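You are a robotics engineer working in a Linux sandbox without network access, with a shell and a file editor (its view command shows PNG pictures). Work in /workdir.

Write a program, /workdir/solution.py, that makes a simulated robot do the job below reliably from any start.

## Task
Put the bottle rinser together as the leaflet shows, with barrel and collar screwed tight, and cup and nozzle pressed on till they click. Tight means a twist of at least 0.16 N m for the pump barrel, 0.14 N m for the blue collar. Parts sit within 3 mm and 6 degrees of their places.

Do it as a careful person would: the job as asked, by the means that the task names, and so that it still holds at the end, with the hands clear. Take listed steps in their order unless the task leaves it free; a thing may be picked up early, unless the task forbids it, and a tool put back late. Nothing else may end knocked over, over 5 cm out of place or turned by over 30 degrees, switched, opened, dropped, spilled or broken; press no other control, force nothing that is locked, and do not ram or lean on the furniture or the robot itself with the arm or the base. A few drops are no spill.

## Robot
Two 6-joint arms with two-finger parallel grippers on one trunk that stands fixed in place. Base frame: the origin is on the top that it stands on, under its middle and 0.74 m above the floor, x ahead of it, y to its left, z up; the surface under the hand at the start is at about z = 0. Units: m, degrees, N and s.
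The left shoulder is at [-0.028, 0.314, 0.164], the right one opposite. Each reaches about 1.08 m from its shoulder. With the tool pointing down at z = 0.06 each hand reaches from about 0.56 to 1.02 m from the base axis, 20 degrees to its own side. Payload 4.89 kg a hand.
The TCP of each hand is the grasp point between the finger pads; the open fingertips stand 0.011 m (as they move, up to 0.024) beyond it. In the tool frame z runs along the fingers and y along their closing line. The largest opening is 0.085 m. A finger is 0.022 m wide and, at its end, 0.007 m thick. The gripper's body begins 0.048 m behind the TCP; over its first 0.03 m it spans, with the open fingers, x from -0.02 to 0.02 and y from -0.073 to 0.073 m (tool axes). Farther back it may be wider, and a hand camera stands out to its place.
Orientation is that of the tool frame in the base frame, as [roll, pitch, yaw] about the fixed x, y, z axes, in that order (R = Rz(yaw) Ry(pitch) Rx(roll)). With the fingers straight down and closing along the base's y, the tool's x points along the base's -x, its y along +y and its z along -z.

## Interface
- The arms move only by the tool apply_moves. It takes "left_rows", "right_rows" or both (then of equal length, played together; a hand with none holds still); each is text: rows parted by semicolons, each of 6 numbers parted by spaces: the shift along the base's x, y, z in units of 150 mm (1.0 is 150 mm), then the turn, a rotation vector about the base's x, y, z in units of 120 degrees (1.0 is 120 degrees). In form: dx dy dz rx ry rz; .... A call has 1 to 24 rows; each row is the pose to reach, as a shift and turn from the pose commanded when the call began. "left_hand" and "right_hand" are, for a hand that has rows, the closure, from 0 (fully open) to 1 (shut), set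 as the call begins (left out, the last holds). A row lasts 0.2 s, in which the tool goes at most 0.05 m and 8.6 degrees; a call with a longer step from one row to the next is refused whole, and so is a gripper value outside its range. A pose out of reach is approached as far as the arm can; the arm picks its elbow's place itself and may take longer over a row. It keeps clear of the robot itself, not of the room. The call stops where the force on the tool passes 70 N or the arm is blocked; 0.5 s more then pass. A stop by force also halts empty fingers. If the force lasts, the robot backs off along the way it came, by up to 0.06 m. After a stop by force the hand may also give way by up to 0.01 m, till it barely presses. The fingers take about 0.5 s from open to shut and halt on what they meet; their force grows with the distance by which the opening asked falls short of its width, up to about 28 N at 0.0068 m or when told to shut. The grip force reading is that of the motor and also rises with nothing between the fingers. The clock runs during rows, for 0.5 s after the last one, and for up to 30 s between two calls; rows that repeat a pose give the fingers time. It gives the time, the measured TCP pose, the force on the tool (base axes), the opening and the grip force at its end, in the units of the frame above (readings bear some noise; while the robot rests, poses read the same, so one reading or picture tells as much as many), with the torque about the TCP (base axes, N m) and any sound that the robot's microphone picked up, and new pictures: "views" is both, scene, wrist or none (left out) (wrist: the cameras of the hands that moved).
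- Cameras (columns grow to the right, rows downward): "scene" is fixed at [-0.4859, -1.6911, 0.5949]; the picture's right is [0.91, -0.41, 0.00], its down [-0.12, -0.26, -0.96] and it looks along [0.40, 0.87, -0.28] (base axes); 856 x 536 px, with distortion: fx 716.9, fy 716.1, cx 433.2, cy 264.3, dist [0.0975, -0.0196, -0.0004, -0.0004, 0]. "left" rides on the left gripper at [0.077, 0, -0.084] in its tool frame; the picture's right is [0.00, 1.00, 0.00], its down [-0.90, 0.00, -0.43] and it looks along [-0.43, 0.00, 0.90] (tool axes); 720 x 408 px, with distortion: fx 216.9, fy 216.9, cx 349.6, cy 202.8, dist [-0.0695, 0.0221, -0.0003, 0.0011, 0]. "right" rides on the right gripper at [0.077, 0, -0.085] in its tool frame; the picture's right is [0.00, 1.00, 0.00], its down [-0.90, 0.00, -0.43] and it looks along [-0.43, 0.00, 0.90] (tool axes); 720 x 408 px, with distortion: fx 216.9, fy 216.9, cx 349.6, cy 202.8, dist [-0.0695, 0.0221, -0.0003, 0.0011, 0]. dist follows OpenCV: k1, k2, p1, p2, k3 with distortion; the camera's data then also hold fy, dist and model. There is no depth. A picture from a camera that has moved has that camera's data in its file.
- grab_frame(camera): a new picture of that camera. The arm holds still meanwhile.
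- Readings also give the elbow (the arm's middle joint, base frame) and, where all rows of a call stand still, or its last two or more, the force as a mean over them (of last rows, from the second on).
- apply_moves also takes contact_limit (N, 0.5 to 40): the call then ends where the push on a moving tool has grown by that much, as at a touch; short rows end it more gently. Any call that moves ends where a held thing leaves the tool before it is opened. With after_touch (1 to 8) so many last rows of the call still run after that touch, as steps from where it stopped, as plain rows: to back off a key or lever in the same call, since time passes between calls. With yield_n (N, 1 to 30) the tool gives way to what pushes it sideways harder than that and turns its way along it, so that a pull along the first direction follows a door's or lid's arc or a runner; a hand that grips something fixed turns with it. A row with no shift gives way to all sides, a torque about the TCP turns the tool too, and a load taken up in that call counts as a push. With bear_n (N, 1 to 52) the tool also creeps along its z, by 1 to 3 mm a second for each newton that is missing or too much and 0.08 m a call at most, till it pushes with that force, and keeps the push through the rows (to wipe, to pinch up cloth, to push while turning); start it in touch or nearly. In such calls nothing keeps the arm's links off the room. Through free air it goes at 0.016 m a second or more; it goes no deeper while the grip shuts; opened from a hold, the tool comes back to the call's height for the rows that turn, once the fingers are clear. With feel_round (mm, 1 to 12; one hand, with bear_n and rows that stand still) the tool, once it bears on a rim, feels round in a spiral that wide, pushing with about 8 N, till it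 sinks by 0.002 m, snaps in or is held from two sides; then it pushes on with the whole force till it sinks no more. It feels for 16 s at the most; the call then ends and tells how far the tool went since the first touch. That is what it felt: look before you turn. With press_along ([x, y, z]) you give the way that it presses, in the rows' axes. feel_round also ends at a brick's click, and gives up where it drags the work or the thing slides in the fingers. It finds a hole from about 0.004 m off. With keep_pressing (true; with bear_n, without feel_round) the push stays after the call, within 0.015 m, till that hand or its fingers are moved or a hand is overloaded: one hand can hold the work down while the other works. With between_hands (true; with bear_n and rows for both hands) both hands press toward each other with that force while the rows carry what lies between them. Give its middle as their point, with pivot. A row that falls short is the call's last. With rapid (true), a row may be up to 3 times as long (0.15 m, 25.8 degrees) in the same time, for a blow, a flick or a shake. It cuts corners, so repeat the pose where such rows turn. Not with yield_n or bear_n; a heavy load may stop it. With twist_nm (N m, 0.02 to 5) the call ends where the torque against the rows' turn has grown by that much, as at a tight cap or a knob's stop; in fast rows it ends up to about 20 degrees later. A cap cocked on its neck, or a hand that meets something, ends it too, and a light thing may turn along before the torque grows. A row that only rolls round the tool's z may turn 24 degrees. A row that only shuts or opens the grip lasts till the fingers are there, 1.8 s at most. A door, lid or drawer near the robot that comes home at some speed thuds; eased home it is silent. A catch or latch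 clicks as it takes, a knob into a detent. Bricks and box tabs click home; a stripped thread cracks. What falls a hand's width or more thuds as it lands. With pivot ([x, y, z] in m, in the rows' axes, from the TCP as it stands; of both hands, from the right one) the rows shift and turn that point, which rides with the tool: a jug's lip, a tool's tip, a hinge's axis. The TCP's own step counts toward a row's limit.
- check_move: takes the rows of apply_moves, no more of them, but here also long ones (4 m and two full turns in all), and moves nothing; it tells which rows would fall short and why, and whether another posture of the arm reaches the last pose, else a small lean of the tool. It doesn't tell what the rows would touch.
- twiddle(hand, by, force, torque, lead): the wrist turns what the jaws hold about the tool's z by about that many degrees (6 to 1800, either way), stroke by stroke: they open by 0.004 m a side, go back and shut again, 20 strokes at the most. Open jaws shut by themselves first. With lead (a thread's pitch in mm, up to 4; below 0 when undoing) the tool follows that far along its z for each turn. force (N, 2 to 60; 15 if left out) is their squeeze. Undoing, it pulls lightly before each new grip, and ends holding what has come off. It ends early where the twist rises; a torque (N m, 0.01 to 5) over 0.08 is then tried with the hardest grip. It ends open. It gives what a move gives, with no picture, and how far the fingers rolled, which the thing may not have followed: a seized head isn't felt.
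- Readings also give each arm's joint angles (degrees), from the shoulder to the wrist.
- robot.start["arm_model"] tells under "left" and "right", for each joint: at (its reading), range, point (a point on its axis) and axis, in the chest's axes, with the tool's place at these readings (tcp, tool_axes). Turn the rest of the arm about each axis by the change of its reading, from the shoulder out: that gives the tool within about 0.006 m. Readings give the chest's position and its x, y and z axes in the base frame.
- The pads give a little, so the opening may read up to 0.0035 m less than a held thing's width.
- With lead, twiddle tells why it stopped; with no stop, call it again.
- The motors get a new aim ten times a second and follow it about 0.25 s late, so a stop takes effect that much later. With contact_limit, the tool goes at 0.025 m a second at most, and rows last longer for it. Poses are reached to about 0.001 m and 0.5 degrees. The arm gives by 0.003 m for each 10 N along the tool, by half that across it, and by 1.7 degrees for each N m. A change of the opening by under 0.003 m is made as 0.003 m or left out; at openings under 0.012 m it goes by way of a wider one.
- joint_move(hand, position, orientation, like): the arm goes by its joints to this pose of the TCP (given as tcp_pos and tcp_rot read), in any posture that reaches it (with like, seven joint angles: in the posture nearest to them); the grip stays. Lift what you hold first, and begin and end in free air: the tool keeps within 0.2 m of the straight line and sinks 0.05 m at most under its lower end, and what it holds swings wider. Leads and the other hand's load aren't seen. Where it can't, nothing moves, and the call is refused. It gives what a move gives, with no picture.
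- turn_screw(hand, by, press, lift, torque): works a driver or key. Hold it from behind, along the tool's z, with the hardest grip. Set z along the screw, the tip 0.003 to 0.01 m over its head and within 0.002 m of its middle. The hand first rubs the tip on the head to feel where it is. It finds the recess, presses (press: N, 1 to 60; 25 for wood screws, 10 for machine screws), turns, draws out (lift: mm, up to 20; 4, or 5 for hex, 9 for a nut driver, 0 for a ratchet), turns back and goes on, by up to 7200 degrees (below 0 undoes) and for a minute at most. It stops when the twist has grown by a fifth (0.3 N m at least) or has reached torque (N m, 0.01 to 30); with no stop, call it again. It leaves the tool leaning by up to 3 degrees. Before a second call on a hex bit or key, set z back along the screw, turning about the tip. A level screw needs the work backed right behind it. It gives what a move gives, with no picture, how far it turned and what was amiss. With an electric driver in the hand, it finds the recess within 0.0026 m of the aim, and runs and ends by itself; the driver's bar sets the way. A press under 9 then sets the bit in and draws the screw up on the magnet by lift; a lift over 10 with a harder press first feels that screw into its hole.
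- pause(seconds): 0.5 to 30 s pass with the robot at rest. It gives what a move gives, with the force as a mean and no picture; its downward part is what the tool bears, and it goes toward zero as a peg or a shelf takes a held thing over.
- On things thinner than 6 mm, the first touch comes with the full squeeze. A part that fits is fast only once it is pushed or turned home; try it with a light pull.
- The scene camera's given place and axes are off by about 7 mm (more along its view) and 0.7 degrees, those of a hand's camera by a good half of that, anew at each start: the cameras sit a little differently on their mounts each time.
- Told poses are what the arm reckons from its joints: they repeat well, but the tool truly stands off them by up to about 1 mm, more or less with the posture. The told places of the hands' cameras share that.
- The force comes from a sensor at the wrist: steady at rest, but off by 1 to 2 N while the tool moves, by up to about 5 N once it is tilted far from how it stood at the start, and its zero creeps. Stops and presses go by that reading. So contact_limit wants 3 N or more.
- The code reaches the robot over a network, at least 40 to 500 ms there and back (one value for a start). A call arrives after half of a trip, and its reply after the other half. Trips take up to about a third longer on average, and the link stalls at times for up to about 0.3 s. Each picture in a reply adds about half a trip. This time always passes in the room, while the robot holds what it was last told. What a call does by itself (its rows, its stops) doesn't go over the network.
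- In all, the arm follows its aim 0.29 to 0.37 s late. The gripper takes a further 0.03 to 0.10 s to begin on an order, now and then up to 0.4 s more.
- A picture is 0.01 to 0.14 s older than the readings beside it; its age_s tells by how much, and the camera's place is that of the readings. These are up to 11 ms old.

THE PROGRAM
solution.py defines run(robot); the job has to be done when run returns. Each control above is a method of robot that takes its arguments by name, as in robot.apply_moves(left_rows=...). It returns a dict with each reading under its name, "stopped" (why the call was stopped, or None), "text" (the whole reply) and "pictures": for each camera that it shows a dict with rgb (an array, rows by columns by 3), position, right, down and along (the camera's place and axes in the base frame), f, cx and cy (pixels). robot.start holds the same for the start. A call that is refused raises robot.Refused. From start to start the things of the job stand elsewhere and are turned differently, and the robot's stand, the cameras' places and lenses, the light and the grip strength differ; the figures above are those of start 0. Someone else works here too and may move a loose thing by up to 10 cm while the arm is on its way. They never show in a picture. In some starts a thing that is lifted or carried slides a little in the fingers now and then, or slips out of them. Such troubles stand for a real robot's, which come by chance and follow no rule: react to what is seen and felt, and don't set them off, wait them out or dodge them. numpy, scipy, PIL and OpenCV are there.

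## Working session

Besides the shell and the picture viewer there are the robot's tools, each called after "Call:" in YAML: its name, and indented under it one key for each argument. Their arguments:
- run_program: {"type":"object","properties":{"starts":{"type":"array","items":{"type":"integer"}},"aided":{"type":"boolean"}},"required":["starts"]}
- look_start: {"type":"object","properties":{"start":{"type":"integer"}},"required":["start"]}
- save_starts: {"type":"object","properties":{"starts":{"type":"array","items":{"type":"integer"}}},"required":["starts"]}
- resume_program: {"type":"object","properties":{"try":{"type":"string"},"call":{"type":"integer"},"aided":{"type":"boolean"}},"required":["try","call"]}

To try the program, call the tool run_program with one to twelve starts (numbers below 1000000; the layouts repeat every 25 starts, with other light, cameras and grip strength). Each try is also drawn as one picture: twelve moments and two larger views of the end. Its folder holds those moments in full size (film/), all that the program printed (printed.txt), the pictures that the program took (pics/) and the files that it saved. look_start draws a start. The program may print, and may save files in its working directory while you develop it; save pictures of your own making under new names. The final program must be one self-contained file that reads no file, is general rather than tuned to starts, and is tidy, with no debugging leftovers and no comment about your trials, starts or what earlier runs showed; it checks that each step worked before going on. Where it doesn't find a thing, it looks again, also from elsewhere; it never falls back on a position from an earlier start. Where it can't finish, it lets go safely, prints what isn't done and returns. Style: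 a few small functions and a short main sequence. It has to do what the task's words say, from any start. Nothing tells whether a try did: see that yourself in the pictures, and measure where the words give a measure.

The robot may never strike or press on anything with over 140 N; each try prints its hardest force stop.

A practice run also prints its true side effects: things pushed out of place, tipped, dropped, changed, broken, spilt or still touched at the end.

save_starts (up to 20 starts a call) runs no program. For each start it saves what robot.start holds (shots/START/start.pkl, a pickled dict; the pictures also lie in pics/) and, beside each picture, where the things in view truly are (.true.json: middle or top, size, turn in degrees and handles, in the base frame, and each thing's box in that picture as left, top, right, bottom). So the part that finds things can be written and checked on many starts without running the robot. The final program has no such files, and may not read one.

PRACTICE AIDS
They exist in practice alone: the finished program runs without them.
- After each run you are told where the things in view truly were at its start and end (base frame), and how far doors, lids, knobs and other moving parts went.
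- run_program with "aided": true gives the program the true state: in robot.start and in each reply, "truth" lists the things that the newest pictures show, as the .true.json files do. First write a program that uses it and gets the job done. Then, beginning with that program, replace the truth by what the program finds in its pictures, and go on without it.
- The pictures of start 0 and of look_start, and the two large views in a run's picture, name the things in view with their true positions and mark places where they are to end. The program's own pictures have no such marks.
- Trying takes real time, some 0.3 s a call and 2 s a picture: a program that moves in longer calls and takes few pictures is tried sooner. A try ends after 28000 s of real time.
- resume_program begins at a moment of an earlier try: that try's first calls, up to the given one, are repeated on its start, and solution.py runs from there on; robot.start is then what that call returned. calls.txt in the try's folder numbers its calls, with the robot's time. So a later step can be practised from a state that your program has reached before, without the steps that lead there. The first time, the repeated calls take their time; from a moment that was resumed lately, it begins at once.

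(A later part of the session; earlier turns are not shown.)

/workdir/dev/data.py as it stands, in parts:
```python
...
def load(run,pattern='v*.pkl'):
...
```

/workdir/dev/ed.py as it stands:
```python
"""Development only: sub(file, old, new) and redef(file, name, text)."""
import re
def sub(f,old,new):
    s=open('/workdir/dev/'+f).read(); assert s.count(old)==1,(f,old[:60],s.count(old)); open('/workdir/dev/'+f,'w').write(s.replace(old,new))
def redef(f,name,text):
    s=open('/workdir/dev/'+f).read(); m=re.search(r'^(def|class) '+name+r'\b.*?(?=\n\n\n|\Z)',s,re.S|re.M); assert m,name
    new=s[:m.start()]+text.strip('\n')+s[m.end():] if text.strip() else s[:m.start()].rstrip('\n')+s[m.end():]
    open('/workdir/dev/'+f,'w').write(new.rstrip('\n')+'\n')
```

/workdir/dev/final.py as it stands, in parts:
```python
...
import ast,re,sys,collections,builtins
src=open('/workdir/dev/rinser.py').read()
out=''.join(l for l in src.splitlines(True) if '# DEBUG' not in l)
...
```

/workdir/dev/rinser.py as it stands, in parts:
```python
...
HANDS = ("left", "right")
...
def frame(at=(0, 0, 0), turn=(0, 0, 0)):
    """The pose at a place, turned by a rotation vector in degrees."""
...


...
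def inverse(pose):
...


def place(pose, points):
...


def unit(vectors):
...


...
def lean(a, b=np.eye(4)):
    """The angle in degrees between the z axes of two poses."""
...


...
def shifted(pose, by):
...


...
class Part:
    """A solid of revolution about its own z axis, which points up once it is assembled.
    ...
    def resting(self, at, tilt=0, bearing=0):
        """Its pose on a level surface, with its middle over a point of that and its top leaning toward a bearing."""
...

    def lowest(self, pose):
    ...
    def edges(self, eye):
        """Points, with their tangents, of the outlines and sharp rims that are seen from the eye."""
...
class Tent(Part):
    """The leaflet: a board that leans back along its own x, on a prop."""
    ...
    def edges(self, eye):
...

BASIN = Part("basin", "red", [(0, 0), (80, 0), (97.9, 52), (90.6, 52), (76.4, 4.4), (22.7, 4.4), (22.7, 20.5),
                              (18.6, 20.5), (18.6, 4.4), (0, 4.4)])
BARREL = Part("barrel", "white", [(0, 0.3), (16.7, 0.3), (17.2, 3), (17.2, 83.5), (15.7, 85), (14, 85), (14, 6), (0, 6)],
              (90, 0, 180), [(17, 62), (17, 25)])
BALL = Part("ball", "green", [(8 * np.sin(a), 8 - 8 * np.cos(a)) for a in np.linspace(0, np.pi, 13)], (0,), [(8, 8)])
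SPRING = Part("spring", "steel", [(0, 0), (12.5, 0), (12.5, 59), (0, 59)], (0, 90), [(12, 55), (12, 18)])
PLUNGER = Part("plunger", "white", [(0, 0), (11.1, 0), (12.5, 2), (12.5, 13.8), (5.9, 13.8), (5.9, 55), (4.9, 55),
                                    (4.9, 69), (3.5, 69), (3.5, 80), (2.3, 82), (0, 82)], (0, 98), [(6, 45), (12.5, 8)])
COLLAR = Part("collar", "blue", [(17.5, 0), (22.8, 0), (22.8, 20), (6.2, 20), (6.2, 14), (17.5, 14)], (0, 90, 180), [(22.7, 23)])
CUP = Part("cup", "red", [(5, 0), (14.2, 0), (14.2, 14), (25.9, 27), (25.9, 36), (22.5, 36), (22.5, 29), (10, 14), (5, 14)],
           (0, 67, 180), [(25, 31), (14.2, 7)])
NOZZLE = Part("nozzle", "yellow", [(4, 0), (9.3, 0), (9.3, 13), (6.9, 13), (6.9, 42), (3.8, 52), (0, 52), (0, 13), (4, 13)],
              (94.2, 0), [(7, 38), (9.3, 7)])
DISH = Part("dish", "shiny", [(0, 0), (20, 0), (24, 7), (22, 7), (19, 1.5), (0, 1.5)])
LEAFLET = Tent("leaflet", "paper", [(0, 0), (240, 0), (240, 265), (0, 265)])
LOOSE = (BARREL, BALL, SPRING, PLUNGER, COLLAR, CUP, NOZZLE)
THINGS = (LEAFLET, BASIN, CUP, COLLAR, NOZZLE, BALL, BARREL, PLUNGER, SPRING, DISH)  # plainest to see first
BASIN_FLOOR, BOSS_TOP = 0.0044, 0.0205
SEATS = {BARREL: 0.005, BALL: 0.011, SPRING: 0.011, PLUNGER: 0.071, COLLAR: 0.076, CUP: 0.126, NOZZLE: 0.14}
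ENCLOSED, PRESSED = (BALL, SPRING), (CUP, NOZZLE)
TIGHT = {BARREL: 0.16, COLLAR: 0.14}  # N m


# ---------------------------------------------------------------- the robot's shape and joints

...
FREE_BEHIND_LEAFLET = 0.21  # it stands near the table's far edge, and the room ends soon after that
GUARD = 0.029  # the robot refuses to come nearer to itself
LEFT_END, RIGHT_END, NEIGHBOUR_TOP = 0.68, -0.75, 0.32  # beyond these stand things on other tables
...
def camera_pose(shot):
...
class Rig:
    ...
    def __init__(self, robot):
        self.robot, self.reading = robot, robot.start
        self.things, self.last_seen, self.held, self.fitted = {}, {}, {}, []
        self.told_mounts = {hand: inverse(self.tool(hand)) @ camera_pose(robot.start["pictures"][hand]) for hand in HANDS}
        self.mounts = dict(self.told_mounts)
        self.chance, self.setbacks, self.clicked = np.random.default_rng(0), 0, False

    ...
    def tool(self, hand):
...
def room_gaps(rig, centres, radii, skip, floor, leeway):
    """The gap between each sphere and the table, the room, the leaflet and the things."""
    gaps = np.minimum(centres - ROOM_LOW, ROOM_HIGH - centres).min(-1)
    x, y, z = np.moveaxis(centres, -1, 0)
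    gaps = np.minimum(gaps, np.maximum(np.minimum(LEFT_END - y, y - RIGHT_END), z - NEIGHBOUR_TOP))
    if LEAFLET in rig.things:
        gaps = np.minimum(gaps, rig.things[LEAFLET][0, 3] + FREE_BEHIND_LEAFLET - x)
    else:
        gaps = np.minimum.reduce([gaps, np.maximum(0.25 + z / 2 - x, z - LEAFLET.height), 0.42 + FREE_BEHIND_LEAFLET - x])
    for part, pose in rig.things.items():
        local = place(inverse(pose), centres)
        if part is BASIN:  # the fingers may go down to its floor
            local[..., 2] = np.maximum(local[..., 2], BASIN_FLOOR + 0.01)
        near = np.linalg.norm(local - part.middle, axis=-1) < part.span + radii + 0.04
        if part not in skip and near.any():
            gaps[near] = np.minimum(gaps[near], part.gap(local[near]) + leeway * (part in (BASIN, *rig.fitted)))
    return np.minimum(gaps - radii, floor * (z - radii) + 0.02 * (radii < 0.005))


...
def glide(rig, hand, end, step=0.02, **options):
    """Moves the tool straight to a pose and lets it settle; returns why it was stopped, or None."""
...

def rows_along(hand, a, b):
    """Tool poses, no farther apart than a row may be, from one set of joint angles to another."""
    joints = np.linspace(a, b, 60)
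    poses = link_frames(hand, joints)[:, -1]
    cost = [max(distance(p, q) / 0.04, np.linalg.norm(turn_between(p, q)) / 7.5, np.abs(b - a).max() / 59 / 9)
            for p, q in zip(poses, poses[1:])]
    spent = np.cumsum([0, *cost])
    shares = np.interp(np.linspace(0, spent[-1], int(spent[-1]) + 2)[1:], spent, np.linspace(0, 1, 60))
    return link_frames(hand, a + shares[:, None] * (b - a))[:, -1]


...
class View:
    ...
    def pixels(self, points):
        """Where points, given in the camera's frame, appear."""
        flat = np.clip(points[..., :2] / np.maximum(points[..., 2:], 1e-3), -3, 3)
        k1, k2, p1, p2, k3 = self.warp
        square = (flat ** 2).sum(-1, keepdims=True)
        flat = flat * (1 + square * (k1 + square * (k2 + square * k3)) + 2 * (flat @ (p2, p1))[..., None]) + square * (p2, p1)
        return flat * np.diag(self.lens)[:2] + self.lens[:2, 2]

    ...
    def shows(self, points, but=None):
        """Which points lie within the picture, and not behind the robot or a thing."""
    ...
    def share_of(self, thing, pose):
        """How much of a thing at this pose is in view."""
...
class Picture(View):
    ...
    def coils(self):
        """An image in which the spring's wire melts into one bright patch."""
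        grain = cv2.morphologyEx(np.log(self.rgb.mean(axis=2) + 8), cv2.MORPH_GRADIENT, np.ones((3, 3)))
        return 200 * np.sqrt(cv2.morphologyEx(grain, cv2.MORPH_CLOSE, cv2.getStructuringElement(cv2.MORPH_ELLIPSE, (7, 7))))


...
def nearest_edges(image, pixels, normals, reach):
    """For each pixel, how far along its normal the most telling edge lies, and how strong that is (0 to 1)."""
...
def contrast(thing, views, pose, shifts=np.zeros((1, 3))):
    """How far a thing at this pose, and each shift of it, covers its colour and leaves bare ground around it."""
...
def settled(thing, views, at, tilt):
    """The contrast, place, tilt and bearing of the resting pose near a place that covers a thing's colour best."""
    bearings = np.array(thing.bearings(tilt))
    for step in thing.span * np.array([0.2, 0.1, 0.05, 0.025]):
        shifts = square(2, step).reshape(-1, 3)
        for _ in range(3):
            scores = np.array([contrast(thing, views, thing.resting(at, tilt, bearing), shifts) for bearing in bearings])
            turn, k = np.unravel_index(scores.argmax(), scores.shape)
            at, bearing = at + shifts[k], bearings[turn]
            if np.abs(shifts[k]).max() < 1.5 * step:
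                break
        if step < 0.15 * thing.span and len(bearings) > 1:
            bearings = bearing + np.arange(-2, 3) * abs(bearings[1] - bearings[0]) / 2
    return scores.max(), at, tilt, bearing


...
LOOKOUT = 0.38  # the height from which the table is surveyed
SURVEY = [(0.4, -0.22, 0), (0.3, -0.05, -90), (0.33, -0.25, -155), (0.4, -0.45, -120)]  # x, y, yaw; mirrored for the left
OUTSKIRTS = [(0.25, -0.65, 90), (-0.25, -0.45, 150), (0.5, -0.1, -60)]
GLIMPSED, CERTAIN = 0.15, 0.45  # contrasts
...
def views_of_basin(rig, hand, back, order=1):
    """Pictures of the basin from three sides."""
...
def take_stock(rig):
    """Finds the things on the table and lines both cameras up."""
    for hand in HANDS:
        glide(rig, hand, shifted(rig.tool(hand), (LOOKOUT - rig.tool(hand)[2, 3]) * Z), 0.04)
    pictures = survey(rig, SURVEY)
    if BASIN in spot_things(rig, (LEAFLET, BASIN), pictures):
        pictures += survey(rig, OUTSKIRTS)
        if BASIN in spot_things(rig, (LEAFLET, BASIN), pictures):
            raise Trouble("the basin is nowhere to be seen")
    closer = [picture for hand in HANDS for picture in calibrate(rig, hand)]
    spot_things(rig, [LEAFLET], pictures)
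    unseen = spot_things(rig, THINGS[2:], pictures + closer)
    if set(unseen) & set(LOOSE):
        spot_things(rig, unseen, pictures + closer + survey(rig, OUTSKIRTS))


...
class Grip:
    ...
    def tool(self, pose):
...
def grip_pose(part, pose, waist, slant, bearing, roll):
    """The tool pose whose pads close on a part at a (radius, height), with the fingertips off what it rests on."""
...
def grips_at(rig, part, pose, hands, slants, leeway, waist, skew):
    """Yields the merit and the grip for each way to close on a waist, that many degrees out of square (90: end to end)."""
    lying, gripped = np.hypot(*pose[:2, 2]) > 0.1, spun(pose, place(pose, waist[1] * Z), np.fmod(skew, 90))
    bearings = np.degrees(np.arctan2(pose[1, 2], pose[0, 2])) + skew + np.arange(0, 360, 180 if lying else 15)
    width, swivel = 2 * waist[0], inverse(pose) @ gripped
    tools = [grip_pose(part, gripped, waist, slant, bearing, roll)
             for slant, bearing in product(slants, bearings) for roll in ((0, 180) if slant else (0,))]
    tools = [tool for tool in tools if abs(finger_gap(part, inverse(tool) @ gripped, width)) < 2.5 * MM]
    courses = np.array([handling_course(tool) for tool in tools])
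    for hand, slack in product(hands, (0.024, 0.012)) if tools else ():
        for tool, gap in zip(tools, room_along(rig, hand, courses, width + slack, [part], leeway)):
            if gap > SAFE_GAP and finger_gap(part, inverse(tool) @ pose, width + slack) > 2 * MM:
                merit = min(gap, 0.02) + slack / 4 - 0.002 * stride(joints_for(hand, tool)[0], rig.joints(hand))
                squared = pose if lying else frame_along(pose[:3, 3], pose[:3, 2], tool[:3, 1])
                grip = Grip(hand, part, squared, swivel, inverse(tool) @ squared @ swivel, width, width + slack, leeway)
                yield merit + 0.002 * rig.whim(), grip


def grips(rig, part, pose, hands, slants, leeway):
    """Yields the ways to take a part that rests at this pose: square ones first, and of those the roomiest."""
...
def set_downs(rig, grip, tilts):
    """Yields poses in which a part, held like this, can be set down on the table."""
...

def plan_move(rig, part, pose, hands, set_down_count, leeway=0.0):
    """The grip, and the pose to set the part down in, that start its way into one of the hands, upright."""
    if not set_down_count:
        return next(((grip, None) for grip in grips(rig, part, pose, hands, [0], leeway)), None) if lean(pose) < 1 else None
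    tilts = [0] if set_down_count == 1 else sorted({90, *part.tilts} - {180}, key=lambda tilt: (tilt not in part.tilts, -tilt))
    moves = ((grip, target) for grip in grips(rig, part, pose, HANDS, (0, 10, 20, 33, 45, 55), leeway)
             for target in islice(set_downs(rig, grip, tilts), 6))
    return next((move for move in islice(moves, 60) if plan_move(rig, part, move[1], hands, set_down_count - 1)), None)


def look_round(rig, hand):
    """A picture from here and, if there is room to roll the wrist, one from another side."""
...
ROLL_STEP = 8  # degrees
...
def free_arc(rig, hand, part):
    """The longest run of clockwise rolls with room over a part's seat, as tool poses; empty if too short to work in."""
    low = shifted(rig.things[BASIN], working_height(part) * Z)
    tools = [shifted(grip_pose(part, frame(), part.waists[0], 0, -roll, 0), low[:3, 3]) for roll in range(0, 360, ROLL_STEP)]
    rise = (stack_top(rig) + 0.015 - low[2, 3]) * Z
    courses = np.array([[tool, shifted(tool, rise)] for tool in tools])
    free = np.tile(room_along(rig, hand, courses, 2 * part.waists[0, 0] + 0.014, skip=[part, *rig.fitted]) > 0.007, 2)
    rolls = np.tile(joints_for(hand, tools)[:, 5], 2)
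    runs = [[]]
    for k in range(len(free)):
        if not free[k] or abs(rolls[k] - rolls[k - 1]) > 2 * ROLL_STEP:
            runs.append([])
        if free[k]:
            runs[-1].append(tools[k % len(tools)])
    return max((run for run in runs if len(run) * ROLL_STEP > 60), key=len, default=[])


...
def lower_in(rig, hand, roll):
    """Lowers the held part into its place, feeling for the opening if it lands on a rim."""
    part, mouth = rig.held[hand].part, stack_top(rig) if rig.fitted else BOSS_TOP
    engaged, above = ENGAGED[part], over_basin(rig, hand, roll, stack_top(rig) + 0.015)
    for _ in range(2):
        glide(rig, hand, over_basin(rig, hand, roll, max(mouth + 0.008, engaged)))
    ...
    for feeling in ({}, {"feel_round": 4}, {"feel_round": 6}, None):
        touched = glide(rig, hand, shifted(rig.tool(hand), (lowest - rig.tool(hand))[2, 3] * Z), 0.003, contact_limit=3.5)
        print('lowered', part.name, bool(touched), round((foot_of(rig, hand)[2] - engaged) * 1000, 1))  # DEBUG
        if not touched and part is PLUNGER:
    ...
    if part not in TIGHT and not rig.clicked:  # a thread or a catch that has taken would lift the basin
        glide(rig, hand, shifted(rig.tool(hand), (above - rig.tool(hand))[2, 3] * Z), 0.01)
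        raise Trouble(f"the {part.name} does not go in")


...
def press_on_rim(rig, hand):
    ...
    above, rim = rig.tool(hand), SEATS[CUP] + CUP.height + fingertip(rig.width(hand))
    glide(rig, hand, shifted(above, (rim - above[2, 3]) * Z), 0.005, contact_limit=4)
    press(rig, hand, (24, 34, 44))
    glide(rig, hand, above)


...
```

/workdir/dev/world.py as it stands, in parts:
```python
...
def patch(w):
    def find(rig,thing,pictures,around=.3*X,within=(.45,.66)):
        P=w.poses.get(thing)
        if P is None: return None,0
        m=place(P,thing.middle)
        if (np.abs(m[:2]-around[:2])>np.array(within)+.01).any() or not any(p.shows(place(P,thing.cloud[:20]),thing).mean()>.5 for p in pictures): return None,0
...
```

```bash
cd /workdir/dev; export OMP_NUM_THREADS=1; grep -n "told_mounts" *.py | grep -v "^rinser\|^final_sol\|^s4" | head; cat > /tmp/e4.py <<'EOF'
import sys; sys.path.insert(0,'/workdir/dev')
from ed import *
s=open('/workdir/dev/s2_things.py').read()
a=s.index('BASIN = Part('); b=s.index('LOOSE = ')
s=s[:a]+'''BASIN = Part("basin", "red",
             [(0, 0), (80, 0), (97.9, 52), (90.6, 52), (76.4, 4.4), (22.7, 4.4), (22.7, 20.5), (18.6, 20.5),
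              (18.6, 4.4), (0, 4.4)])
BARREL = Part("barrel", "white",
              [(0, 0.3), (16.7, 0.3), (17.2, 3), (17.2, 83.5), (15.7, 85), (14, 85), (14, 6), (0, 6)],
              tilts=(90, 0, 180), waists=[(17, 62), (17, 25)])
BALL = Part("ball", "green", [(8 * np.sin(a), 8 - 8 * np.cos(a)) for a in np.linspace(0, np.pi, 13)], waists=[(8, 8)])
SPRING = Part("spring", "steel", [(0, 0), (12.5, 0), (12.5, 59), (0, 59)], tilts=(0, 90), waists=[(12, 55), (12, 18)])
PLUNGER = Part("plunger", "white",
               [(0, 0), (11.1, 0), (12.5, 2), (12.5, 13.8), (5.9, 13.8), (5.9, 55), (4.9, 55), (4.9, 69), (3.5, 69),
                (3.5, 80), (2.3, 82), (0, 82)],
               tilts=(0, 98), waists=[(6, 45), (12.5, 8)])
COLLAR = Part("collar", "blue", [(17.5, 0), (22.8, 0), (22.8, 20), (6.2, 20), (6.2, 14), (17.5, 14)],
              tilts=(0, 90, 180), waists=[(22.7, 23)])
CUP = Part("cup", "red",
           [(5, 0), (14.2, 0), (14.2, 14), (25.9, 27), (25.9, 36), (22.5, 36), (22.5, 29), (10, 14), (5, 14)],
           tilts=(0, 67, 180), waists=[(25, 31), (14.2, 7)])
NOZZLE = Part("nozzle", "yellow",
              [(4, 0), (9.3, 0), (9.3, 13), (6.9, 13), (6.9, 42), (3.8, 52), (0, 52), (0, 13), (4, 13)],
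              tilts=(94.2, 0), waists=[(7, 38), (9.3, 7)])
DISH = Part("dish", "shiny", [(0, 0), (20, 0), (24, 7), (22, 7), (19, 1.5), (0, 1.5)])
LEAFLET = Tent("leaflet", "paper", [(0, 0), (240, 0), (240, 265), (0, 265)])

'''+s[b:]
s=s.replace('''LOOSE = (BARREL, BALL, SPRING, PLUNGER, COLLAR, CUP, NOZZLE)
''','''LOOSE = (BARREL, BALL, SPRING, PLUNGER, COLLAR, CUP, NOZZLE)  # in the leaflet's order
''').replace('''BASIN_FLOOR, BOSS_TOP = 0.0044, 0.0205
''','''BASIN_FLOOR, BOSS_TOP = 0.0044, 0.0205
# The height of each part's foot in the finished rinser.
''').replace("TIGHT = {BARREL: 0.16, COLLAR: 0.14}  # N m","TIGHT = {BARREL: 0.16, COLLAR: 0.14}  # the screwed parts and their twists, N m")
open('/workdir/dev/s2_things.py','w').write(s)
sub('s4_motion.py','''        self.told_mounts = {hand: inverse(self.tool(hand)) @ camera_pose(robot.start["pictures"][hand]) for hand in HANDS}
        self.mounts = dict(self.told_mounts)
''','''        self.mounts = {hand: inverse(self.tool(hand)) @ camera_pose(robot.start["pictures"][hand]) for hand in HANDS}
''')
sub('s4_motion.py','''    else:
        gaps = np.minimum.reduce([gaps, np.maximum(0.25 + z / 2 - x, z - LEAFLET.height), 0.42 + FREE_BEHIND_LEAFLET - x])
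''','''    else:  # till it is found, keep off wherever it could stand
        gaps = np.minimum.reduce([gaps, np.maximum(0.25 + z / 2 - x, z - LEAFLET.height), SURELY_FREE - x])
''')
sub('s4_motion.py','''GUARD = 0.029''','''SURELY_FREE = 0.63  # the room reaches at least this far ahead
GUARD = 0.029''')
sub('s5_pictures.py','''        square = (flat ** 2).sum(-1, keepdims=True)
        flat = flat * (1 + square * (k1 + square * (k2 + square * k3)) + 2 * (flat @ (p2, p1))[..., None]) + square * (p2, p1)
''','''        r2 = (flat ** 2).sum(-1, keepdims=True)
        flat = flat * (1 + r2 * (k1 + r2 * (k2 + r2 * k3)) + 2 * (flat @ (p2, p1))[..., None]) + r2 * (p2, p1)
''')
sub('s5_pictures.py','''        return 200 * np.sqrt(cv2.morphologyEx(grain, cv2.MORPH_CLOSE, cv2.getStructuringElement(cv2.MORPH_ELLIPSE, (7, 7))))
''','''        disc = cv2.getStructuringElement(cv2.MORPH_ELLIPSE, (7, 7))
        return 200 * np.sqrt(cv2.morphologyEx(grain, cv2.MORPH_CLOSE, disc))
''')
sub('s5_pictures.py','''            scores = np.array([contrast(thing, views, thing.resting(at, tilt, bearing), shifts) for bearing in bearings])
''','''            poses = [thing.resting(at, tilt, bearing) for bearing in bearings]
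            scores = np.array([contrast(thing, views, pose, shifts) for pose in poses])
''')
redef('s5_pictures.py','fit','''
def edge_misfits(thing, picture, pose, nudged_poses, reach):
    """A row for each edge point in view: how far off the picture has it, how plainly, and how each nudge moves it."""
    points, tangents = thing.edges(inverse(pose)[:3, 3])
    seen = picture.shows(place(picture.camera @ pose, points), but=thing)
    if seen.sum() < 5:
        return []
    points, tangents = points[seen], tangents[seen]
    pixels = picture.pixels(place(pose, points))
    normals = unit(picture.pixels(place(pose, points + 1e-4 * tangents)) - pixels)[:, ::-1] * (1, -1)
    moves = [((picture.pixels(place(nudged, points)) - pixels) * normals).sum(-1) for nudged in nudged_poses]
    image = picture.coils if thing is SPRING else picture.rgb
    return np.column_stack([*nearest_edges(image, pixels, normals, reach), *moves])


def fit(thing, pictures, model, spread, reaches=(5, 4, 3, 2, 1.5, 1.5)):
    """The values, near zero by about `spread`, for which a thing's edges fall on those of the pictures.

    `model(values, picture)` gives the thing's pose in that camera's frame. Also returns the share of
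    the edges that found a match.
    """
    spread, count, nudge = np.array(spread, float), len(spread), 0.01
    values, matched = np.zeros(count), 0.0
    for reach in reaches:
        rows = []
        for picture in pictures:
            nudged = [model(changed * spread, picture) for changed in values + nudge * np.eye(count)]
            rows.extend(edge_misfits(thing, picture, model(values * spread, picture), nudged, reach))
        if not rows:
            break
        offsets, strengths, *moves = np.transpose(rows)
        slopes, step = np.array(moves) / nudge, np.zeros(count)
        for _ in range(4):
            weighted = slopes * strengths / (1 + (3 * (offsets - step @ slopes) / reach) ** 2)
            step = np.linalg.solve(weighted @ slopes.T + np.eye(count), weighted @ offsets - values)
        values += step
        matched = np.mean(strengths * (np.abs(offsets - step @ slopes) < 0.8))
    return values * spread, matched
''')
sub('s6_looking.py','''SURVEY = [(0.4, -0.22, 0), (0.3, -0.05, -90), (0.33, -0.25, -155), (0.4, -0.45, -120)]  # x, y, yaw; mirrored for the left
''','''# The x, y and yaw of the right hand's lookouts; the left hand's are their mirror images.
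SURVEY = [(0.4, -0.22, 0), (0.3, -0.05, -90), (0.33, -0.25, -155), (0.4, -0.45, -120)]
''')
sub('s6_looking.py','''    for _ in range(3):
        pictures = views_of_basin(rig, hand, 0.26) + views_of_basin(rig, hand, 0.14, -1)
        values, matched = fit(BASIN, pictures, model, [0.004] * 3 + [0.4] * 3 + [0.005] * 2, (9, 7, 5, 4, 3, 2, 1.5, 1.5))
''','''    spread = [0.004] * 3 + [0.4] * 3 + [0.005] * 2  # of the camera's shift, its turn, and the basin's shift
    for _ in range(3):
        pictures = views_of_basin(rig, hand, 0.26) + views_of_basin(rig, hand, 0.14, -1)
        values, matched = fit(BASIN, pictures, model, spread, (9, 7, 5, 4, 3, 2, 1.5, 1.5))
''')
sub('s7_handling.py','"""Yields the merit and the grip for each way to close on a waist, that many degrees out of square (90: end to end)."""','"""Yields the merit and grip of each way to close on a waist, `skew` degrees out of square (90: end to end)."""')
redef('s7_handling.py','plan_move','''
def plan_move(rig, part, pose, hands, set_down_count, leeway=0.0):
    """The grip, and the pose to set the part down in, that start its way into one of the hands, upright."""
    if not set_down_count:
        moves = ((grip, None) for grip in grips(rig, part, pose, hands, [0], leeway))
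        return next(moves, None) if lean(pose) < 1 else None
    tilts = sorted({90, *part.tilts} - {180}, key=lambda tilt: (tilt not in part.tilts, -tilt))
    moves = ((grip, target) for grip in grips(rig, part, pose, HANDS, (0, 10, 20, 33, 45, 55), leeway)
             for target in islice(set_downs(rig, grip, tilts if set_down_count > 1 else [0]), 6))
    return next((move for move in islice(moves, 60) if plan_move(rig, part, move[1], hands, set_down_count - 1)), None)
''')
sub('s8_job.py','''    tools = [shifted(grip_pose(part, frame(), part.waists[0], 0, -roll, 0), low[:3, 3]) for roll in range(0, 360, ROLL_STEP)]
''','''    tools = [shifted(grip_pose(part, frame(), part.waists[0], 0, -roll, 0), low[:3, 3])
             for roll in range(0, 360, ROLL_STEP)]
''')
sub('s4_motion.py','''def rows_along(''','''def glide_to_level(rig, hand, height, step, **options):
    """Moves the tool straight up or down to a height; returns why it was stopped, or None."""
    return glide(rig, hand, shifted(rig.tool(hand), (height - rig.tool(hand)[2, 3]) * Z), step, **options)


def rows_along(''')
sub('s8_job.py','touched = glide(rig, hand, shifted(rig.tool(hand), (lowest - rig.tool(hand))[2, 3] * Z), 0.003, contact_limit=3.5)','touched = glide_to_level(rig, hand, lowest[2, 3], 0.003, contact_limit=3.5)')
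sub('s8_job.py','glide(rig, hand, shifted(rig.tool(hand), (above - rig.tool(hand))[2, 3] * Z), 0.01)','glide_to_level(rig, hand, above[2, 3], 0.01)')
sub('s8_job.py','''    glide(rig, hand, shifted(above, (rim - above[2, 3]) * Z), 0.005, contact_limit=4)
''','''    glide_to_level(rig, hand, rim, 0.005, contact_limit=4)
''')
sub('s6_looking.py','glide(rig, hand, shifted(rig.tool(hand), (LOOKOUT - rig.tool(hand)[2, 3]) * Z), 0.04)','glide_to_level(rig, hand, LOOKOUT, 0.04)')
EOF
cp rinser.py /tmp/rinser_old.py; python /tmp/e4.py; ./build.sh; python final.py; cat > /tmp/cmpfit.py <<'EOF'
import sys; sys.path.insert(0,'/workdir/dev'); sys.path.insert(0,'/tmp')
from data import *
import rinser as M, rinser_old as O, time
rig,pics=load('022_start93','v0[3-5]*')
worst=0
for p in pics:
    for th,pose in p.rig.things.items():
        if p.share_of(th,pose)<.5: continue
        model=lambda v,q:M.inverse(q.camera)@M.shifted(pose,(v[0]+.002,v[1],0))@M.frame(turn=v[2]*M.Z)
        a=M.fit(th,[p],model,(.005,.005,8)); O.SPRING=M.SPRING; b=O.fit(th,[p],model,(.005,.005,8))
        worst=max(worst,np.abs(a[0]-b[0])[:2].max(),abs(a[1]-b[1])*1e-3)
print(worst)
EOF
python /tmp/cmpfit.py; python world.py q 0 6 19 2>&1 | tail
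```

```text
bundle.py:77:    print(s['run'][-2:],h[0],np.round(D*1e3,1),np.round(turn_between(rig.told_mounts[h],rig.mounts[h]),2),' '.join('%s %.1f,%.1f'%(NAMES[n].name[:3],*(1e3*(s['st'][NAMES[n]][:2]-t['centre'][:2]))) for n,t in s['tr'].items() if NAMES.get(n) in T),[int((s['st'][NAMES[n]][2]-s['tr'][n]['yaw']+.5)%360) for n in('pump barrel','spray nozzle')])
unused local edges {'eye'}
unused local bearings {'tilt'}
1640 lines; 0 over 120; 165 functions
9.70036375669281e-11
19 sim 847.0 calls 360 pics 86 cpu 13 moves 18
   Trying again: the ball has not stayed in its place.
   Trying again: the spring has not stayed in its place.
   Trying again: the spring has not stayed in its place.
   Trying again: the fingers did not close on the spring.
   Trying again: the fingers did not close on the spring.
   Trying again: the fingers did not close on the spring.
   Trying again: the fingers did not close on the spring.
   Trying again: the fingers did not close on the spring.
   Stopped: the spring could not be fitted. Not fitted: spring, plunger, collar, cup, nozzle.
```

```bash
cd /workdir/dev; export OMP_NUM_THREADS=1; python - <<'EOF'
from ed import *
sub('world.py',"        if P is None: return None,0\n","        if P is None or thing in ENCLOSED and np.linalg.norm((P-w.poses[BASIN])[:2,3])<.005: return None,0\n")
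EOF
(python world.py q 0 1 2 3 4 5 6 7 8 9 10 11 12 > /tmp/a.txt 2>&1 & python world.py q 13 14 15 16 17 18 19 20 21 22 23 24 > /tmp/b.txt 2>&1; wait); cat /tmp/a.txt /tmp/b.txt
```

```text
0 sim 873.5 calls 399 pics 69 cpu 22 moves 19
1 sim 679.1 calls 311 pics 61 cpu 5 moves 17
2 sim 635.1 calls 289 pics 56 cpu 5 moves 16
3 sim 718.7 calls 317 pics 61 cpu 7 moves 17
4 sim 677.1 calls 309 pics 61 cpu 5 moves 17
5 sim 646.2 calls 294 pics 57 cpu 5 moves 16
6 sim 728.6 calls 322 pics 61 cpu 6 moves 17
7 sim 696.6 calls 316 pics 61 cpu 6 moves 17
8 sim 682.5 calls 311 pics 61 cpu 7 moves 17
9 sim 682.9 calls 311 pics 61 cpu 7 moves 17
10 sim 691.5 calls 303 pics 57 cpu 6 moves 16
11 sim 703.1 calls 319 pics 61 cpu 6 moves 17
12 sim 640.2 calls 292 pics 57 cpu 5 moves 16
13 sim 642.7 calls 293 pics 57 cpu 5 moves 16
14 sim 655.5 calls 295 pics 57 cpu 5 moves 16
15 sim 681.4 calls 310 pics 61 cpu 6 moves 17
16 sim 632.6 calls 292 pics 57 cpu 4 moves 16
17 sim 734.5 calls 333 pics 65 cpu 9 moves 18
18 sim 688.5 calls 313 pics 61 cpu 5 moves 17
19 sim 656.4 calls 294 pics 57 cpu 5 moves 16
20 sim 652.0 calls 294 pics 57 cpu 5 moves 16
21 sim 675.6 calls 300 pics 57 cpu 5 moves 16
22 sim 694.3 calls 315 pics 61 cpu 7 moves 17
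23 sim 690.1 calls 303 pics 57 cpu 7 moves 16
24 sim 700.2 calls 316 pics 61 cpu 5 moves 17
```

```bash
cd /workdir/dev; python final.py /workdir/solution.py; cp /workdir/solution.py final_v1.py; grep -nE "DEBUG|open\(|truth|pickle|\.tag" ../solution.py
```

```text
unused local edges {'eye'}
unused local bearings {'tilt'}
1640 lines; 0 over 120; 165 functions
```

Call:
run_program:
  starts: [104,105,106,107,108,109,110,111,112,113,114,115]

```text
start 104: the program ran to its end; ended at 886 s after 324 calls; force stops 0; side effects: none; picture: runs/023_start104/film.png
truly, at the start (base frame, m): rinser basin middle [0.219, -0.138, 0.026], turned -107.0 degrees; valve ball middle [0.386, -0.018, 0.008], turned 60.0 degrees; pump spring middle [0.592, -0.029, 0.03], turned -21.0 degrees; pump plunger middle [0.276, 0.055, 0.041], turned 13.0 degrees; pump barrel middle [0.557, 0.135, 0.017], turned 144.0 degrees; blue collar middle [0.28, -0.458, 0.01], turned -15.0 degrees; neck cup middle [0.377, -0.303, 0.018], turned -175.0 degrees; spray nozzle middle [0.466, -0.362, 0.008], turned 110.0 degrees; leaflet middle [0.64, -0.369, 0.133], turned -98.0 degrees; little dish middle [0.31, 0.12, 0.004], turned -90.0 degrees
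truly, at the end (base frame, m): rinser basin middle [0.221, -0.134, 0.026], turned -104.0 degrees; valve ball middle [0.221, -0.134, 0.019], turned 61.0 degrees; pump plunger middle [0.221, -0.134, 0.112], turned -2.0 degrees; pump barrel middle [0.221, -0.134, 0.048], turned -167.0 degrees; blue collar middle [0.221, -0.134, 0.086], turned -150.0 degrees; neck cup middle [0.221, -0.134, 0.144], turned -141.0 degrees; spray nozzle middle [0.221, -0.134, 0.166], turned -67.0 degrees; little dish middle [0.31, 0.12, 0.004], turned -90.0 degrees
The rinser is put together.

start 105: the program ran to its end; ended at 797 s after 329 calls; force stops 0; side effects: none; picture: runs/023_start105/film.png
truly, at the start (base frame, m): rinser basin middle [0.24, 0.047, 0.026], turned 38.0 degrees; valve ball middle [0.467, 0.23, 0.008], turned -7.0 degrees; pump spring middle [0.409, 0.324, 0.03], turned -160.0 degrees; pump plunger middle [0.537, 0.217, 0.041], turned 78.0 degrees; pump barrel middle [0.395, 0.388, 0.017], turned -49.0 degrees; blue collar middle [0.451, -0.051, 0.01], turned 85.0 degrees; neck cup middle [0.311, -0.141, 0.018], turned -165.0 degrees; spray nozzle middle [0.473, 0.058, 0.008], turned -86.0 degrees; leaflet middle [0.652, -0.096, 0.133], turned -96.0 degrees; little dish middle [0.31, 0.32, 0.004], turned -90.0 degrees
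truly, at the end (base frame, m): rinser basin middle [0.243, 0.045, 0.026], turned 39.0 degrees; pump plunger middle [0.244, 0.045, 0.112], turned 46.0 degrees; pump barrel middle [0.243, 0.045, 0.048], turned -85.0 degrees; blue collar middle [0.243, 0.045, 0.086], turned -66.0 degrees; neck cup middle [0.244, 0.045, 0.144], turned -151.0 degrees; spray nozzle middle [0.244, 0.045, 0.166], turned -80.0 degrees; little dish middle [0.31, 0.32, 0.004], turned -90.0 degrees
Trying again: the fingers did not close on the collar.
The rinser is put together.

start 106: the program ran to its end; ended at 939 s after 370 calls; force stops 0; side effects: none; picture: runs/023_start106/film.png
truly, at the start (base frame, m): rinser basin middle [0.574, 0.033, 0.026], turned 75.0 degrees; valve ball middle [0.428, 0.028, 0.008], turned 33.0 degrees; pump spring middle [0.188, 0.251, 0.03], turned 159.0 degrees; pump plunger middle [0.34, 0.311, 0.041], turned 117.0 degrees; pump barrel middle [0.142, 0.155, 0.017], turned 51.0 degrees; blue collar middle [0.128, -0.167, 0.01], turned 63.0 degrees; neck cup middle [0.377, -0.205, 0.018], turned -138.0 degrees; spray nozzle middle [0.271, -0.381, 0.008], turned -155.0 degrees; leaflet middle [0.595, -0.358, 0.133], turned -86.0 degrees; little dish middle [0.31, 0.22, 0.004], turned -90.0 degrees
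truly, at the end (base frame, m): rinser basin middle [0.578, 0.032, 0.026], turned 74.0 degrees; pump plunger middle [0.578, 0.032, 0.112], turned 85.0 degrees; pump barrel middle [0.578, 0.032, 0.048], turned 64.0 degrees; blue collar middle [0.578, 0.032, 0.086], turned -24.0 degrees; neck cup middle [0.578, 0.032, 0.144], turned -109.0 degrees; spray nozzle middle [0.578, 0.032, 0.166], turned -127.0 degrees
Trying again: the fingers did not close on the collar.
The rinser is put together.

start 107: the program ran to its end; ended at 837 s after 341 calls; force stops 0; side effects: none; picture: runs/023_start107/film.png
truly, at the start (base frame, m): rinser basin middle [0.328, 0.14, 0.026], turned 176.0 degrees; valve ball middle [0.378, 0.294, 0.008], turned 128.0 degrees; pump spring middle [0.504, 0.28, 0.03], turned -85.0 degrees; pump plunger middle [0.219, 0.501, 0.041], turned -2.0 degrees; pump barrel middle [0.436, 0.432, 0.017], turned -46.0 degrees; blue collar middle [0.45, -0.063, 0.01], turned 82.0 degrees; neck cup middle [0.396, -0.247, 0.018], turned 158.0 degrees; leaflet middle [0.652, -0.079, 0.133], turned -92.0 degrees; little dish middle [0.31, 0.42, 0.004], turned -90.0 degrees
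truly, at the end (base frame, m): rinser basin middle [0.329, 0.136, 0.026], turned 180.0 degrees; pump plunger middle [0.329, 0.135, 0.112], turned 100.0 degrees; pump barrel middle [0.329, 0.136, 0.048], turned -26.0 degrees; blue collar middle [0.329, 0.136, 0.086], turned -163.0 degrees; neck cup middle [0.329, 0.135, 0.144], turned 177.0 degrees; spray nozzle middle [0.329, 0.135, 0.166], turned 30.0 degrees; little dish middle [0.31, 0.42, 0.004], turned -90.0 degrees
The rinser is put together.

start 108: the program ran to its end; ended at 881 s after 336 calls; force stops 0; side effects: none; picture: runs/023_start108/film.png
truly, at the start (base frame, m): rinser basin middle [0.385, -0.115, 0.026], turned -93.0 degrees; valve ball middle [0.374, 0.027, 0.008], turned -94.0 degrees; pump spring middle [0.279, 0.051, 0.03], turned -156.0 degrees; pump plunger middle [0.249, -0.08, 0.041], turned 7.0 degrees; pump barrel middle [0.269, -0.298, 0.017], turned 177.0 degrees; blue collar middle [0.384, -0.368, 0.01], turned 142.0 degrees; neck cup middle [0.31, -0.544, 0.018], turned -125.0 degrees; spray nozzle middle [0.392, -0.293, 0.008], turned 21.0 degrees; leaflet middle [0.593, -0.453, 0.133], turned -92.0 degrees; little dish middle [0.31, 0.12, 0.004], turned -90.0 degrees
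truly, at the end (base frame, m): rinser basin middle [0.389, -0.115, 0.026], turned -90.0 degrees; valve ball middle [0.389, -0.116, 0.019], turned -109.0 degrees; pump spring middle [0.389, -0.115, 0.041], turned -169.0 degrees; pump plunger middle [0.389, -0.115, 0.112], turned 0.0 degrees; pump barrel middle [0.389, -0.115, 0.048], turned 114.0 degrees; blue collar middle [0.389, -0.115, 0.086], turned -100.0 degrees; neck cup middle [0.389, -0.115, 0.144], turned -36.0 degrees; spray nozzle middle [0.389, -0.115, 0.166], turned 130.0 degrees; little dish middle [0.31, 0.12, 0.004], turned -90.0 degrees
The rinser is put together.

start 109: the program ran to its end; ended at 911 s after 359 calls; force stops 0; side effects: none; picture: runs/023_start109/film.png
truly, at the start (base frame, m): rinser basin middle [0.219, -0.2, 0.026], turned 0.0 degrees; valve ball middle [0.505, -0.043, 0.008], turned -163.0 degrees; pump spring middle [0.344, -0.044, 0.03], turned 66.0 degrees; pump plunger middle [0.311, 0.008, 0.041], turned -130.0 degrees; pump barrel middle [0.455, 0.019, 0.017], turned 101.0 degrees; blue collar middle [0.353, -0.515, 0.01], turned -20.0 degrees; neck cup middle [0.361, -0.402, 0.018], turned -32.0 degrees; spray nozzle middle [0.356, -0.172, 0.008], turned -120.0 degrees; little dish middle [0.31, 0.12, 0.004], turned -90.0 degrees; leaflet middle [0.657, -0.231, 0.133], turned -94.0 degrees
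truly, at the end (base frame, m): rinser basin middle [0.223, -0.199, 0.026], turned 1.0 degrees; pump spring middle [0.223, -0.199, 0.041], turned 57.0 degrees; pump plunger middle [0.223, -0.199, 0.112], turned -142.0 degrees; pump barrel middle [0.223, -0.199, 0.048], turned 6.0 degrees; blue collar middle [0.223, -0.199, 0.086], turned 143.0 degrees; neck cup middle [0.223, -0.199, 0.144], turned 24.0 degrees; spray nozzle middle [0.223, -0.199, 0.166], turned -88.0 degrees
Trying again: the nozzle has slid in the fingers.
Trying again: the nozzle has slipped out of the fingers.
The rinser is put together.

start 110: the program ran to its end; ended at 790 s after 331 calls; force stops 0; side effects: none; picture: runs/023_start110/film.png
truly, at the start (base frame, m): rinser basin middle [0.268, 0.133, 0.026], turned -27.0 degrees; valve ball middle [0.485, 0.274, 0.008], turned -108.0 degrees; pump spring middle [0.547, 0.328, 0.03], turned 113.0 degrees; pump plunger middle [0.315, 0.485, 0.041], turned 146.0 degrees; pump barrel middle [0.376, 0.337, 0.017], turned 109.0 degrees; blue collar middle [0.161, -0.044, 0.01], turned 67.0 degrees; neck cup middle [0.296, -0.199, 0.018], turned 56.0 degrees; spray nozzle middle [0.231, -0.088, 0.008], turned -100.0 degrees; leaflet middle [0.598, -0.093, 0.133], turned -93.0 degrees; little dish middle [0.26, 0.37, 0.004], turned -90.0 degrees
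truly, at the end (base frame, m): rinser basin middle [0.269, 0.135, 0.026], turned -22.0 degrees; pump plunger middle [0.27, 0.135, 0.112], turned 75.0 degrees; pump barrel middle [0.269, 0.135, 0.048], turned -137.0 degrees; blue collar middle [0.269, 0.135, 0.086], turned -82.0 degrees; neck cup middle [0.27, 0.135, 0.144], turned 89.0 degrees; spray nozzle middle [0.27, 0.135, 0.166], turned 70.0 degrees; little dish middle [0.26, 0.37, 0.004], turned -90.0 degrees
The rinser is put together.

start 111: the program ran to its end; ended at 777 s after 317 calls; force stops 0; side effects: none; picture: runs/023_start111/film.png
truly, at the start (base frame, m): rinser basin middle [0.332, -0.159, 0.026], turned 178.0 degrees; valve ball middle [0.136, -0.133, 0.008], turned 138.0 degrees; pump spring middle [0.271, -0.014, 0.03], turned -54.0 degrees; pump plunger middle [0.236, 0.095, 0.041], turned 93.0 degrees; pump barrel middle [0.518, 0.042, 0.017], turned -146.0 degrees; blue collar middle [0.395, -0.312, 0.01], turned 147.0 degrees; neck cup middle [0.384, -0.506, 0.018], turned -101.0 degrees; spray nozzle middle [0.152, -0.335, 0.008], turned -55.0 degrees; leaflet middle [0.631, -0.434, 0.133], turned -100.0 degrees; little dish middle [0.31, 0.12, 0.004], turned -90.0 degrees
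truly, at the end (base frame, m): rinser basin middle [0.338, -0.16, 0.026], turned -179.0 degrees; valve ball middle [0.339, -0.159, 0.019], turned 112.0 degrees; pump spring middle [0.338, -0.159, 0.041], turned -76.0 degrees; pump plunger middle [0.338, -0.16, 0.112], turned 63.0 degrees; pump barrel middle [0.338, -0.16, 0.048], turned -140.0 degrees; blue collar middle [0.338, -0.16, 0.086], turned -98.0 degrees; neck cup middle [0.338, -0.16, 0.144], turned -41.0 degrees; spray nozzle middle [0.338, -0.16, 0.166], turned -110.0 degrees; little dish middle [0.31, 0.12, 0.004], turned -90.0 degrees
The rinser is put together.

start 112: the program ran to its end; ended at 859 s after 371 calls; force stops 0; side effects: none; picture: runs/023_start112/film.png
truly, at the start (base frame, m): rinser basin middle [0.225, -0.133, 0.026], turned 59.0 degrees; valve ball middle [0.448, 0.062, 0.008], turned 36.0 degrees; pump spring middle [0.216, 0.116, 0.03], turned 45.0 degrees; pump plunger middle [0.205, 0.197, 0.041], turned -128.0 degrees; pump barrel middle [0.47, -0.001, 0.017], turned 126.0 degrees; blue collar middle [0.336, -0.492, 0.01], turned 40.0 degrees; neck cup middle [0.331, -0.353, 0.018], turned -127.0 degrees; spray nozzle middle [0.421, -0.272, 0.008], turned 49.0 degrees; leaflet middle [0.61, -0.46, 0.133], turned -89.0 degrees; little dish middle [0.31, 0.12, 0.004], turned -90.0 degrees
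truly, at the end (base frame, m): rinser basin middle [0.226, -0.129, 0.026], turned 64.0 degrees; valve ball middle [0.227, -0.129, 0.019], turned 38.0 degrees; pump spring middle [0.227, -0.129, 0.041], turned 14.0 degrees; pump plunger middle [0.226, -0.13, 0.112], turned -154.0 degrees; pump barrel middle [0.226, -0.129, 0.048], turned 51.0 degrees; blue collar middle [0.226, -0.129, 0.086], turned -156.0 degrees; neck cup middle [0.226, -0.13, 0.144], turned -71.0 degrees; spray nozzle middle [0.226, -0.13, 0.166], turned 67.0 degrees; little dish middle [0.31, 0.12, 0.004], turned -90.0 degrees
The rinser is put together.

start 113: the program ran to its end; ended at 846 s after 336 calls; force stops 0; side effects: none; picture: runs/023_start113/film.png
truly, at the start (base frame, m): rinser basin middle [0.301, 0.092, 0.026], turned -163.0 degrees; valve ball middle [0.438, 0.383, 0.008], turned -11.0 degrees; pump spring middle [0.557, 0.273, 0.03], turned 99.0 degrees; pump plunger middle [0.504, 0.223, 0.041], turned 114.0 degrees; pump barrel middle [0.543, 0.344, 0.017], turned 98.0 degrees; blue collar middle [0.366, -0.085, 0.01], turned 45.0 degrees; neck cup middle [0.31, -0.305, 0.018], turned 154.0 degrees; spray nozzle middle [0.278, -0.198, 0.008], turned 176.0 degrees; leaflet middle [0.598, -0.065, 0.133], turned -101.0 degrees; little dish middle [0.31, 0.32, 0.004], turned -90.0 degrees
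truly, at the end (base frame, m): rinser basin middle [0.31, 0.091, 0.026], turned -171.0 degrees; pump plunger middle [0.31, 0.091, 0.112], turned 82.0 degrees; pump barrel middle [0.31, 0.091, 0.048], turned -157.0 degrees; blue collar middle [0.31, 0.091, 0.086], turned 146.0 degrees; neck cup middle [0.31, 0.091, 0.144], turned 180.0 degrees; spray nozzle middle [0.31, 0.091, 0.166], turned -7.0 degrees; little dish middle [0.31, 0.32, 0.004], turned -90.0 degrees; leaflet middle [0.598, -0.065, 0.133], turned -101.0 degrees
Trying again: the nozzle has slipped out of the fingers.
The rinser is put together.

start 114: the program ran to its end; ended at 788 s after 313 calls; force stops 0; side effects: none; picture: runs/023_start114/film.png
truly, at the start (base frame, m): rinser basin middle [0.212, 0.05, 0.026], turned -165.0 degrees; valve ball middle [0.362, 0.003, 0.008], turned -141.0 degrees; pump spring middle [0.412, 0.372, 0.03], turned 104.0 degrees; pump plunger middle [0.591, 0.105, 0.041], turned 106.0 degrees; pump barrel middle [0.555, 0.221, 0.017], turned 165.0 degrees; blue collar middle [0.339, -0.185, 0.01], turned -6.0 degrees; neck cup middle [0.222, -0.298, 0.018], turned -48.0 degrees; spray nozzle middle [0.416, -0.155, 0.008], turned -71.0 degrees; leaflet middle [0.628, -0.332, 0.133], turned -92.0 degrees
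truly, at the end (base frame, m): rinser basin middle [0.215, 0.051, 0.026], turned -159.0 degrees; pump barrel middle [0.215, 0.051, 0.048], turned 180.0 degrees; blue collar middle [0.215, 0.051, 0.086], turned 98.0 degrees; neck cup middle [0.215, 0.051, 0.144], turned -24.0 degrees; spray nozzle middle [0.215, 0.051, 0.166], turned 133.0 degrees; little dish middle [0.31, 0.22, 0.004], turned -90.0 degrees
The rinser is put together.

start 115: the program ran to its end; ended at 906 s after 338 calls; force stops 0; side effects: none; picture: runs/023_start115/film.png
truly, at the start (base frame, m): rinser basin middle [0.366, -0.174, 0.026], turned -178.0 degrees; valve ball middle [0.41, 0.052, 0.008], turned -41.0 degrees; pump spring middle [0.236, -0.066, 0.03], turned 93.0 degrees; pump plunger middle [0.354, 0.032, 0.041], turned -82.0 degrees; pump barrel middle [0.514, 0.025, 0.017], turned 90.0 degrees; blue collar middle [0.346, -0.326, 0.01], turned -46.0 degrees; neck cup middle [0.479, -0.417, 0.018], turned 28.0 degrees; spray nozzle middle [0.26, -0.377, 0.008], turned -125.0 degrees; leaflet middle [0.648, -0.314, 0.133], turned -96.0 degrees; little dish middle [0.31, 0.12, 0.004], turned -90.0 degrees
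truly, at the end (base frame, m): rinser basin middle [0.37, -0.172, 0.026], turned -173.0 degrees; valve ball middle [0.371, -0.172, 0.019], turned -59.0 degrees; pump spring middle [0.37, -0.172, 0.041], turned 72.0 degrees; pump plunger middle [0.37, -0.172, 0.112], turned -95.0 degrees; pump barrel middle [0.37, -0.172, 0.048], turned 37.0 degrees; blue collar middle [0.37, -0.172, 0.086], turned 96.0 degrees; neck cup middle [0.37, -0.172, 0.144], turned 68.0 degrees; spray nozzle middle [0.37, -0.172, 0.166], turned 149.0 degrees; leaflet middle [0.648, -0.314, 0.133], turned -96.0 degrees
The rinser is put together.
```

View /workdir/runs/023_start109/film.png

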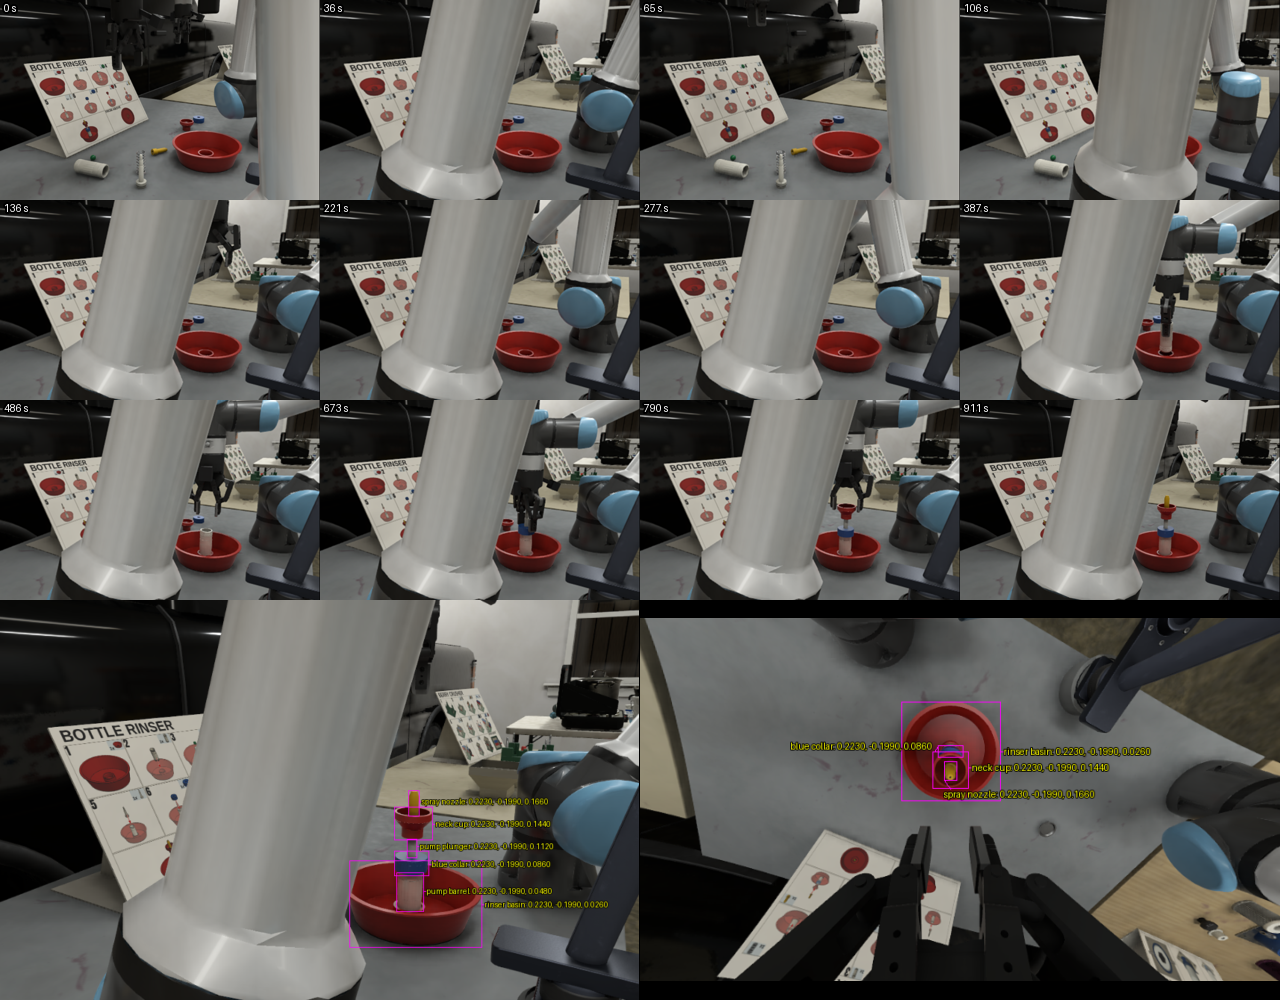

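```bash
cd /workdir; ls runs/023_start109 runs/023_start109/film; ls runs/023_start109/pics | wc -l; df -h /workdir | tail -1; du -sh runs
```

```text
runs/023_start109:
calls.txt
film
film.png
pics
printed.txt
solution.py

runs/023_start109/film:
00_0s.png
01_36s.png
02_65s.png
03_106s.png
04_136s.png
05_221s.png
06_277s.png
07_387s.png
08_486s.png
09_673s.png
10_790s.png
11_911s.png
142
/dev/vda        252G  8.3G   73G  11% /
6.7G	runs
```

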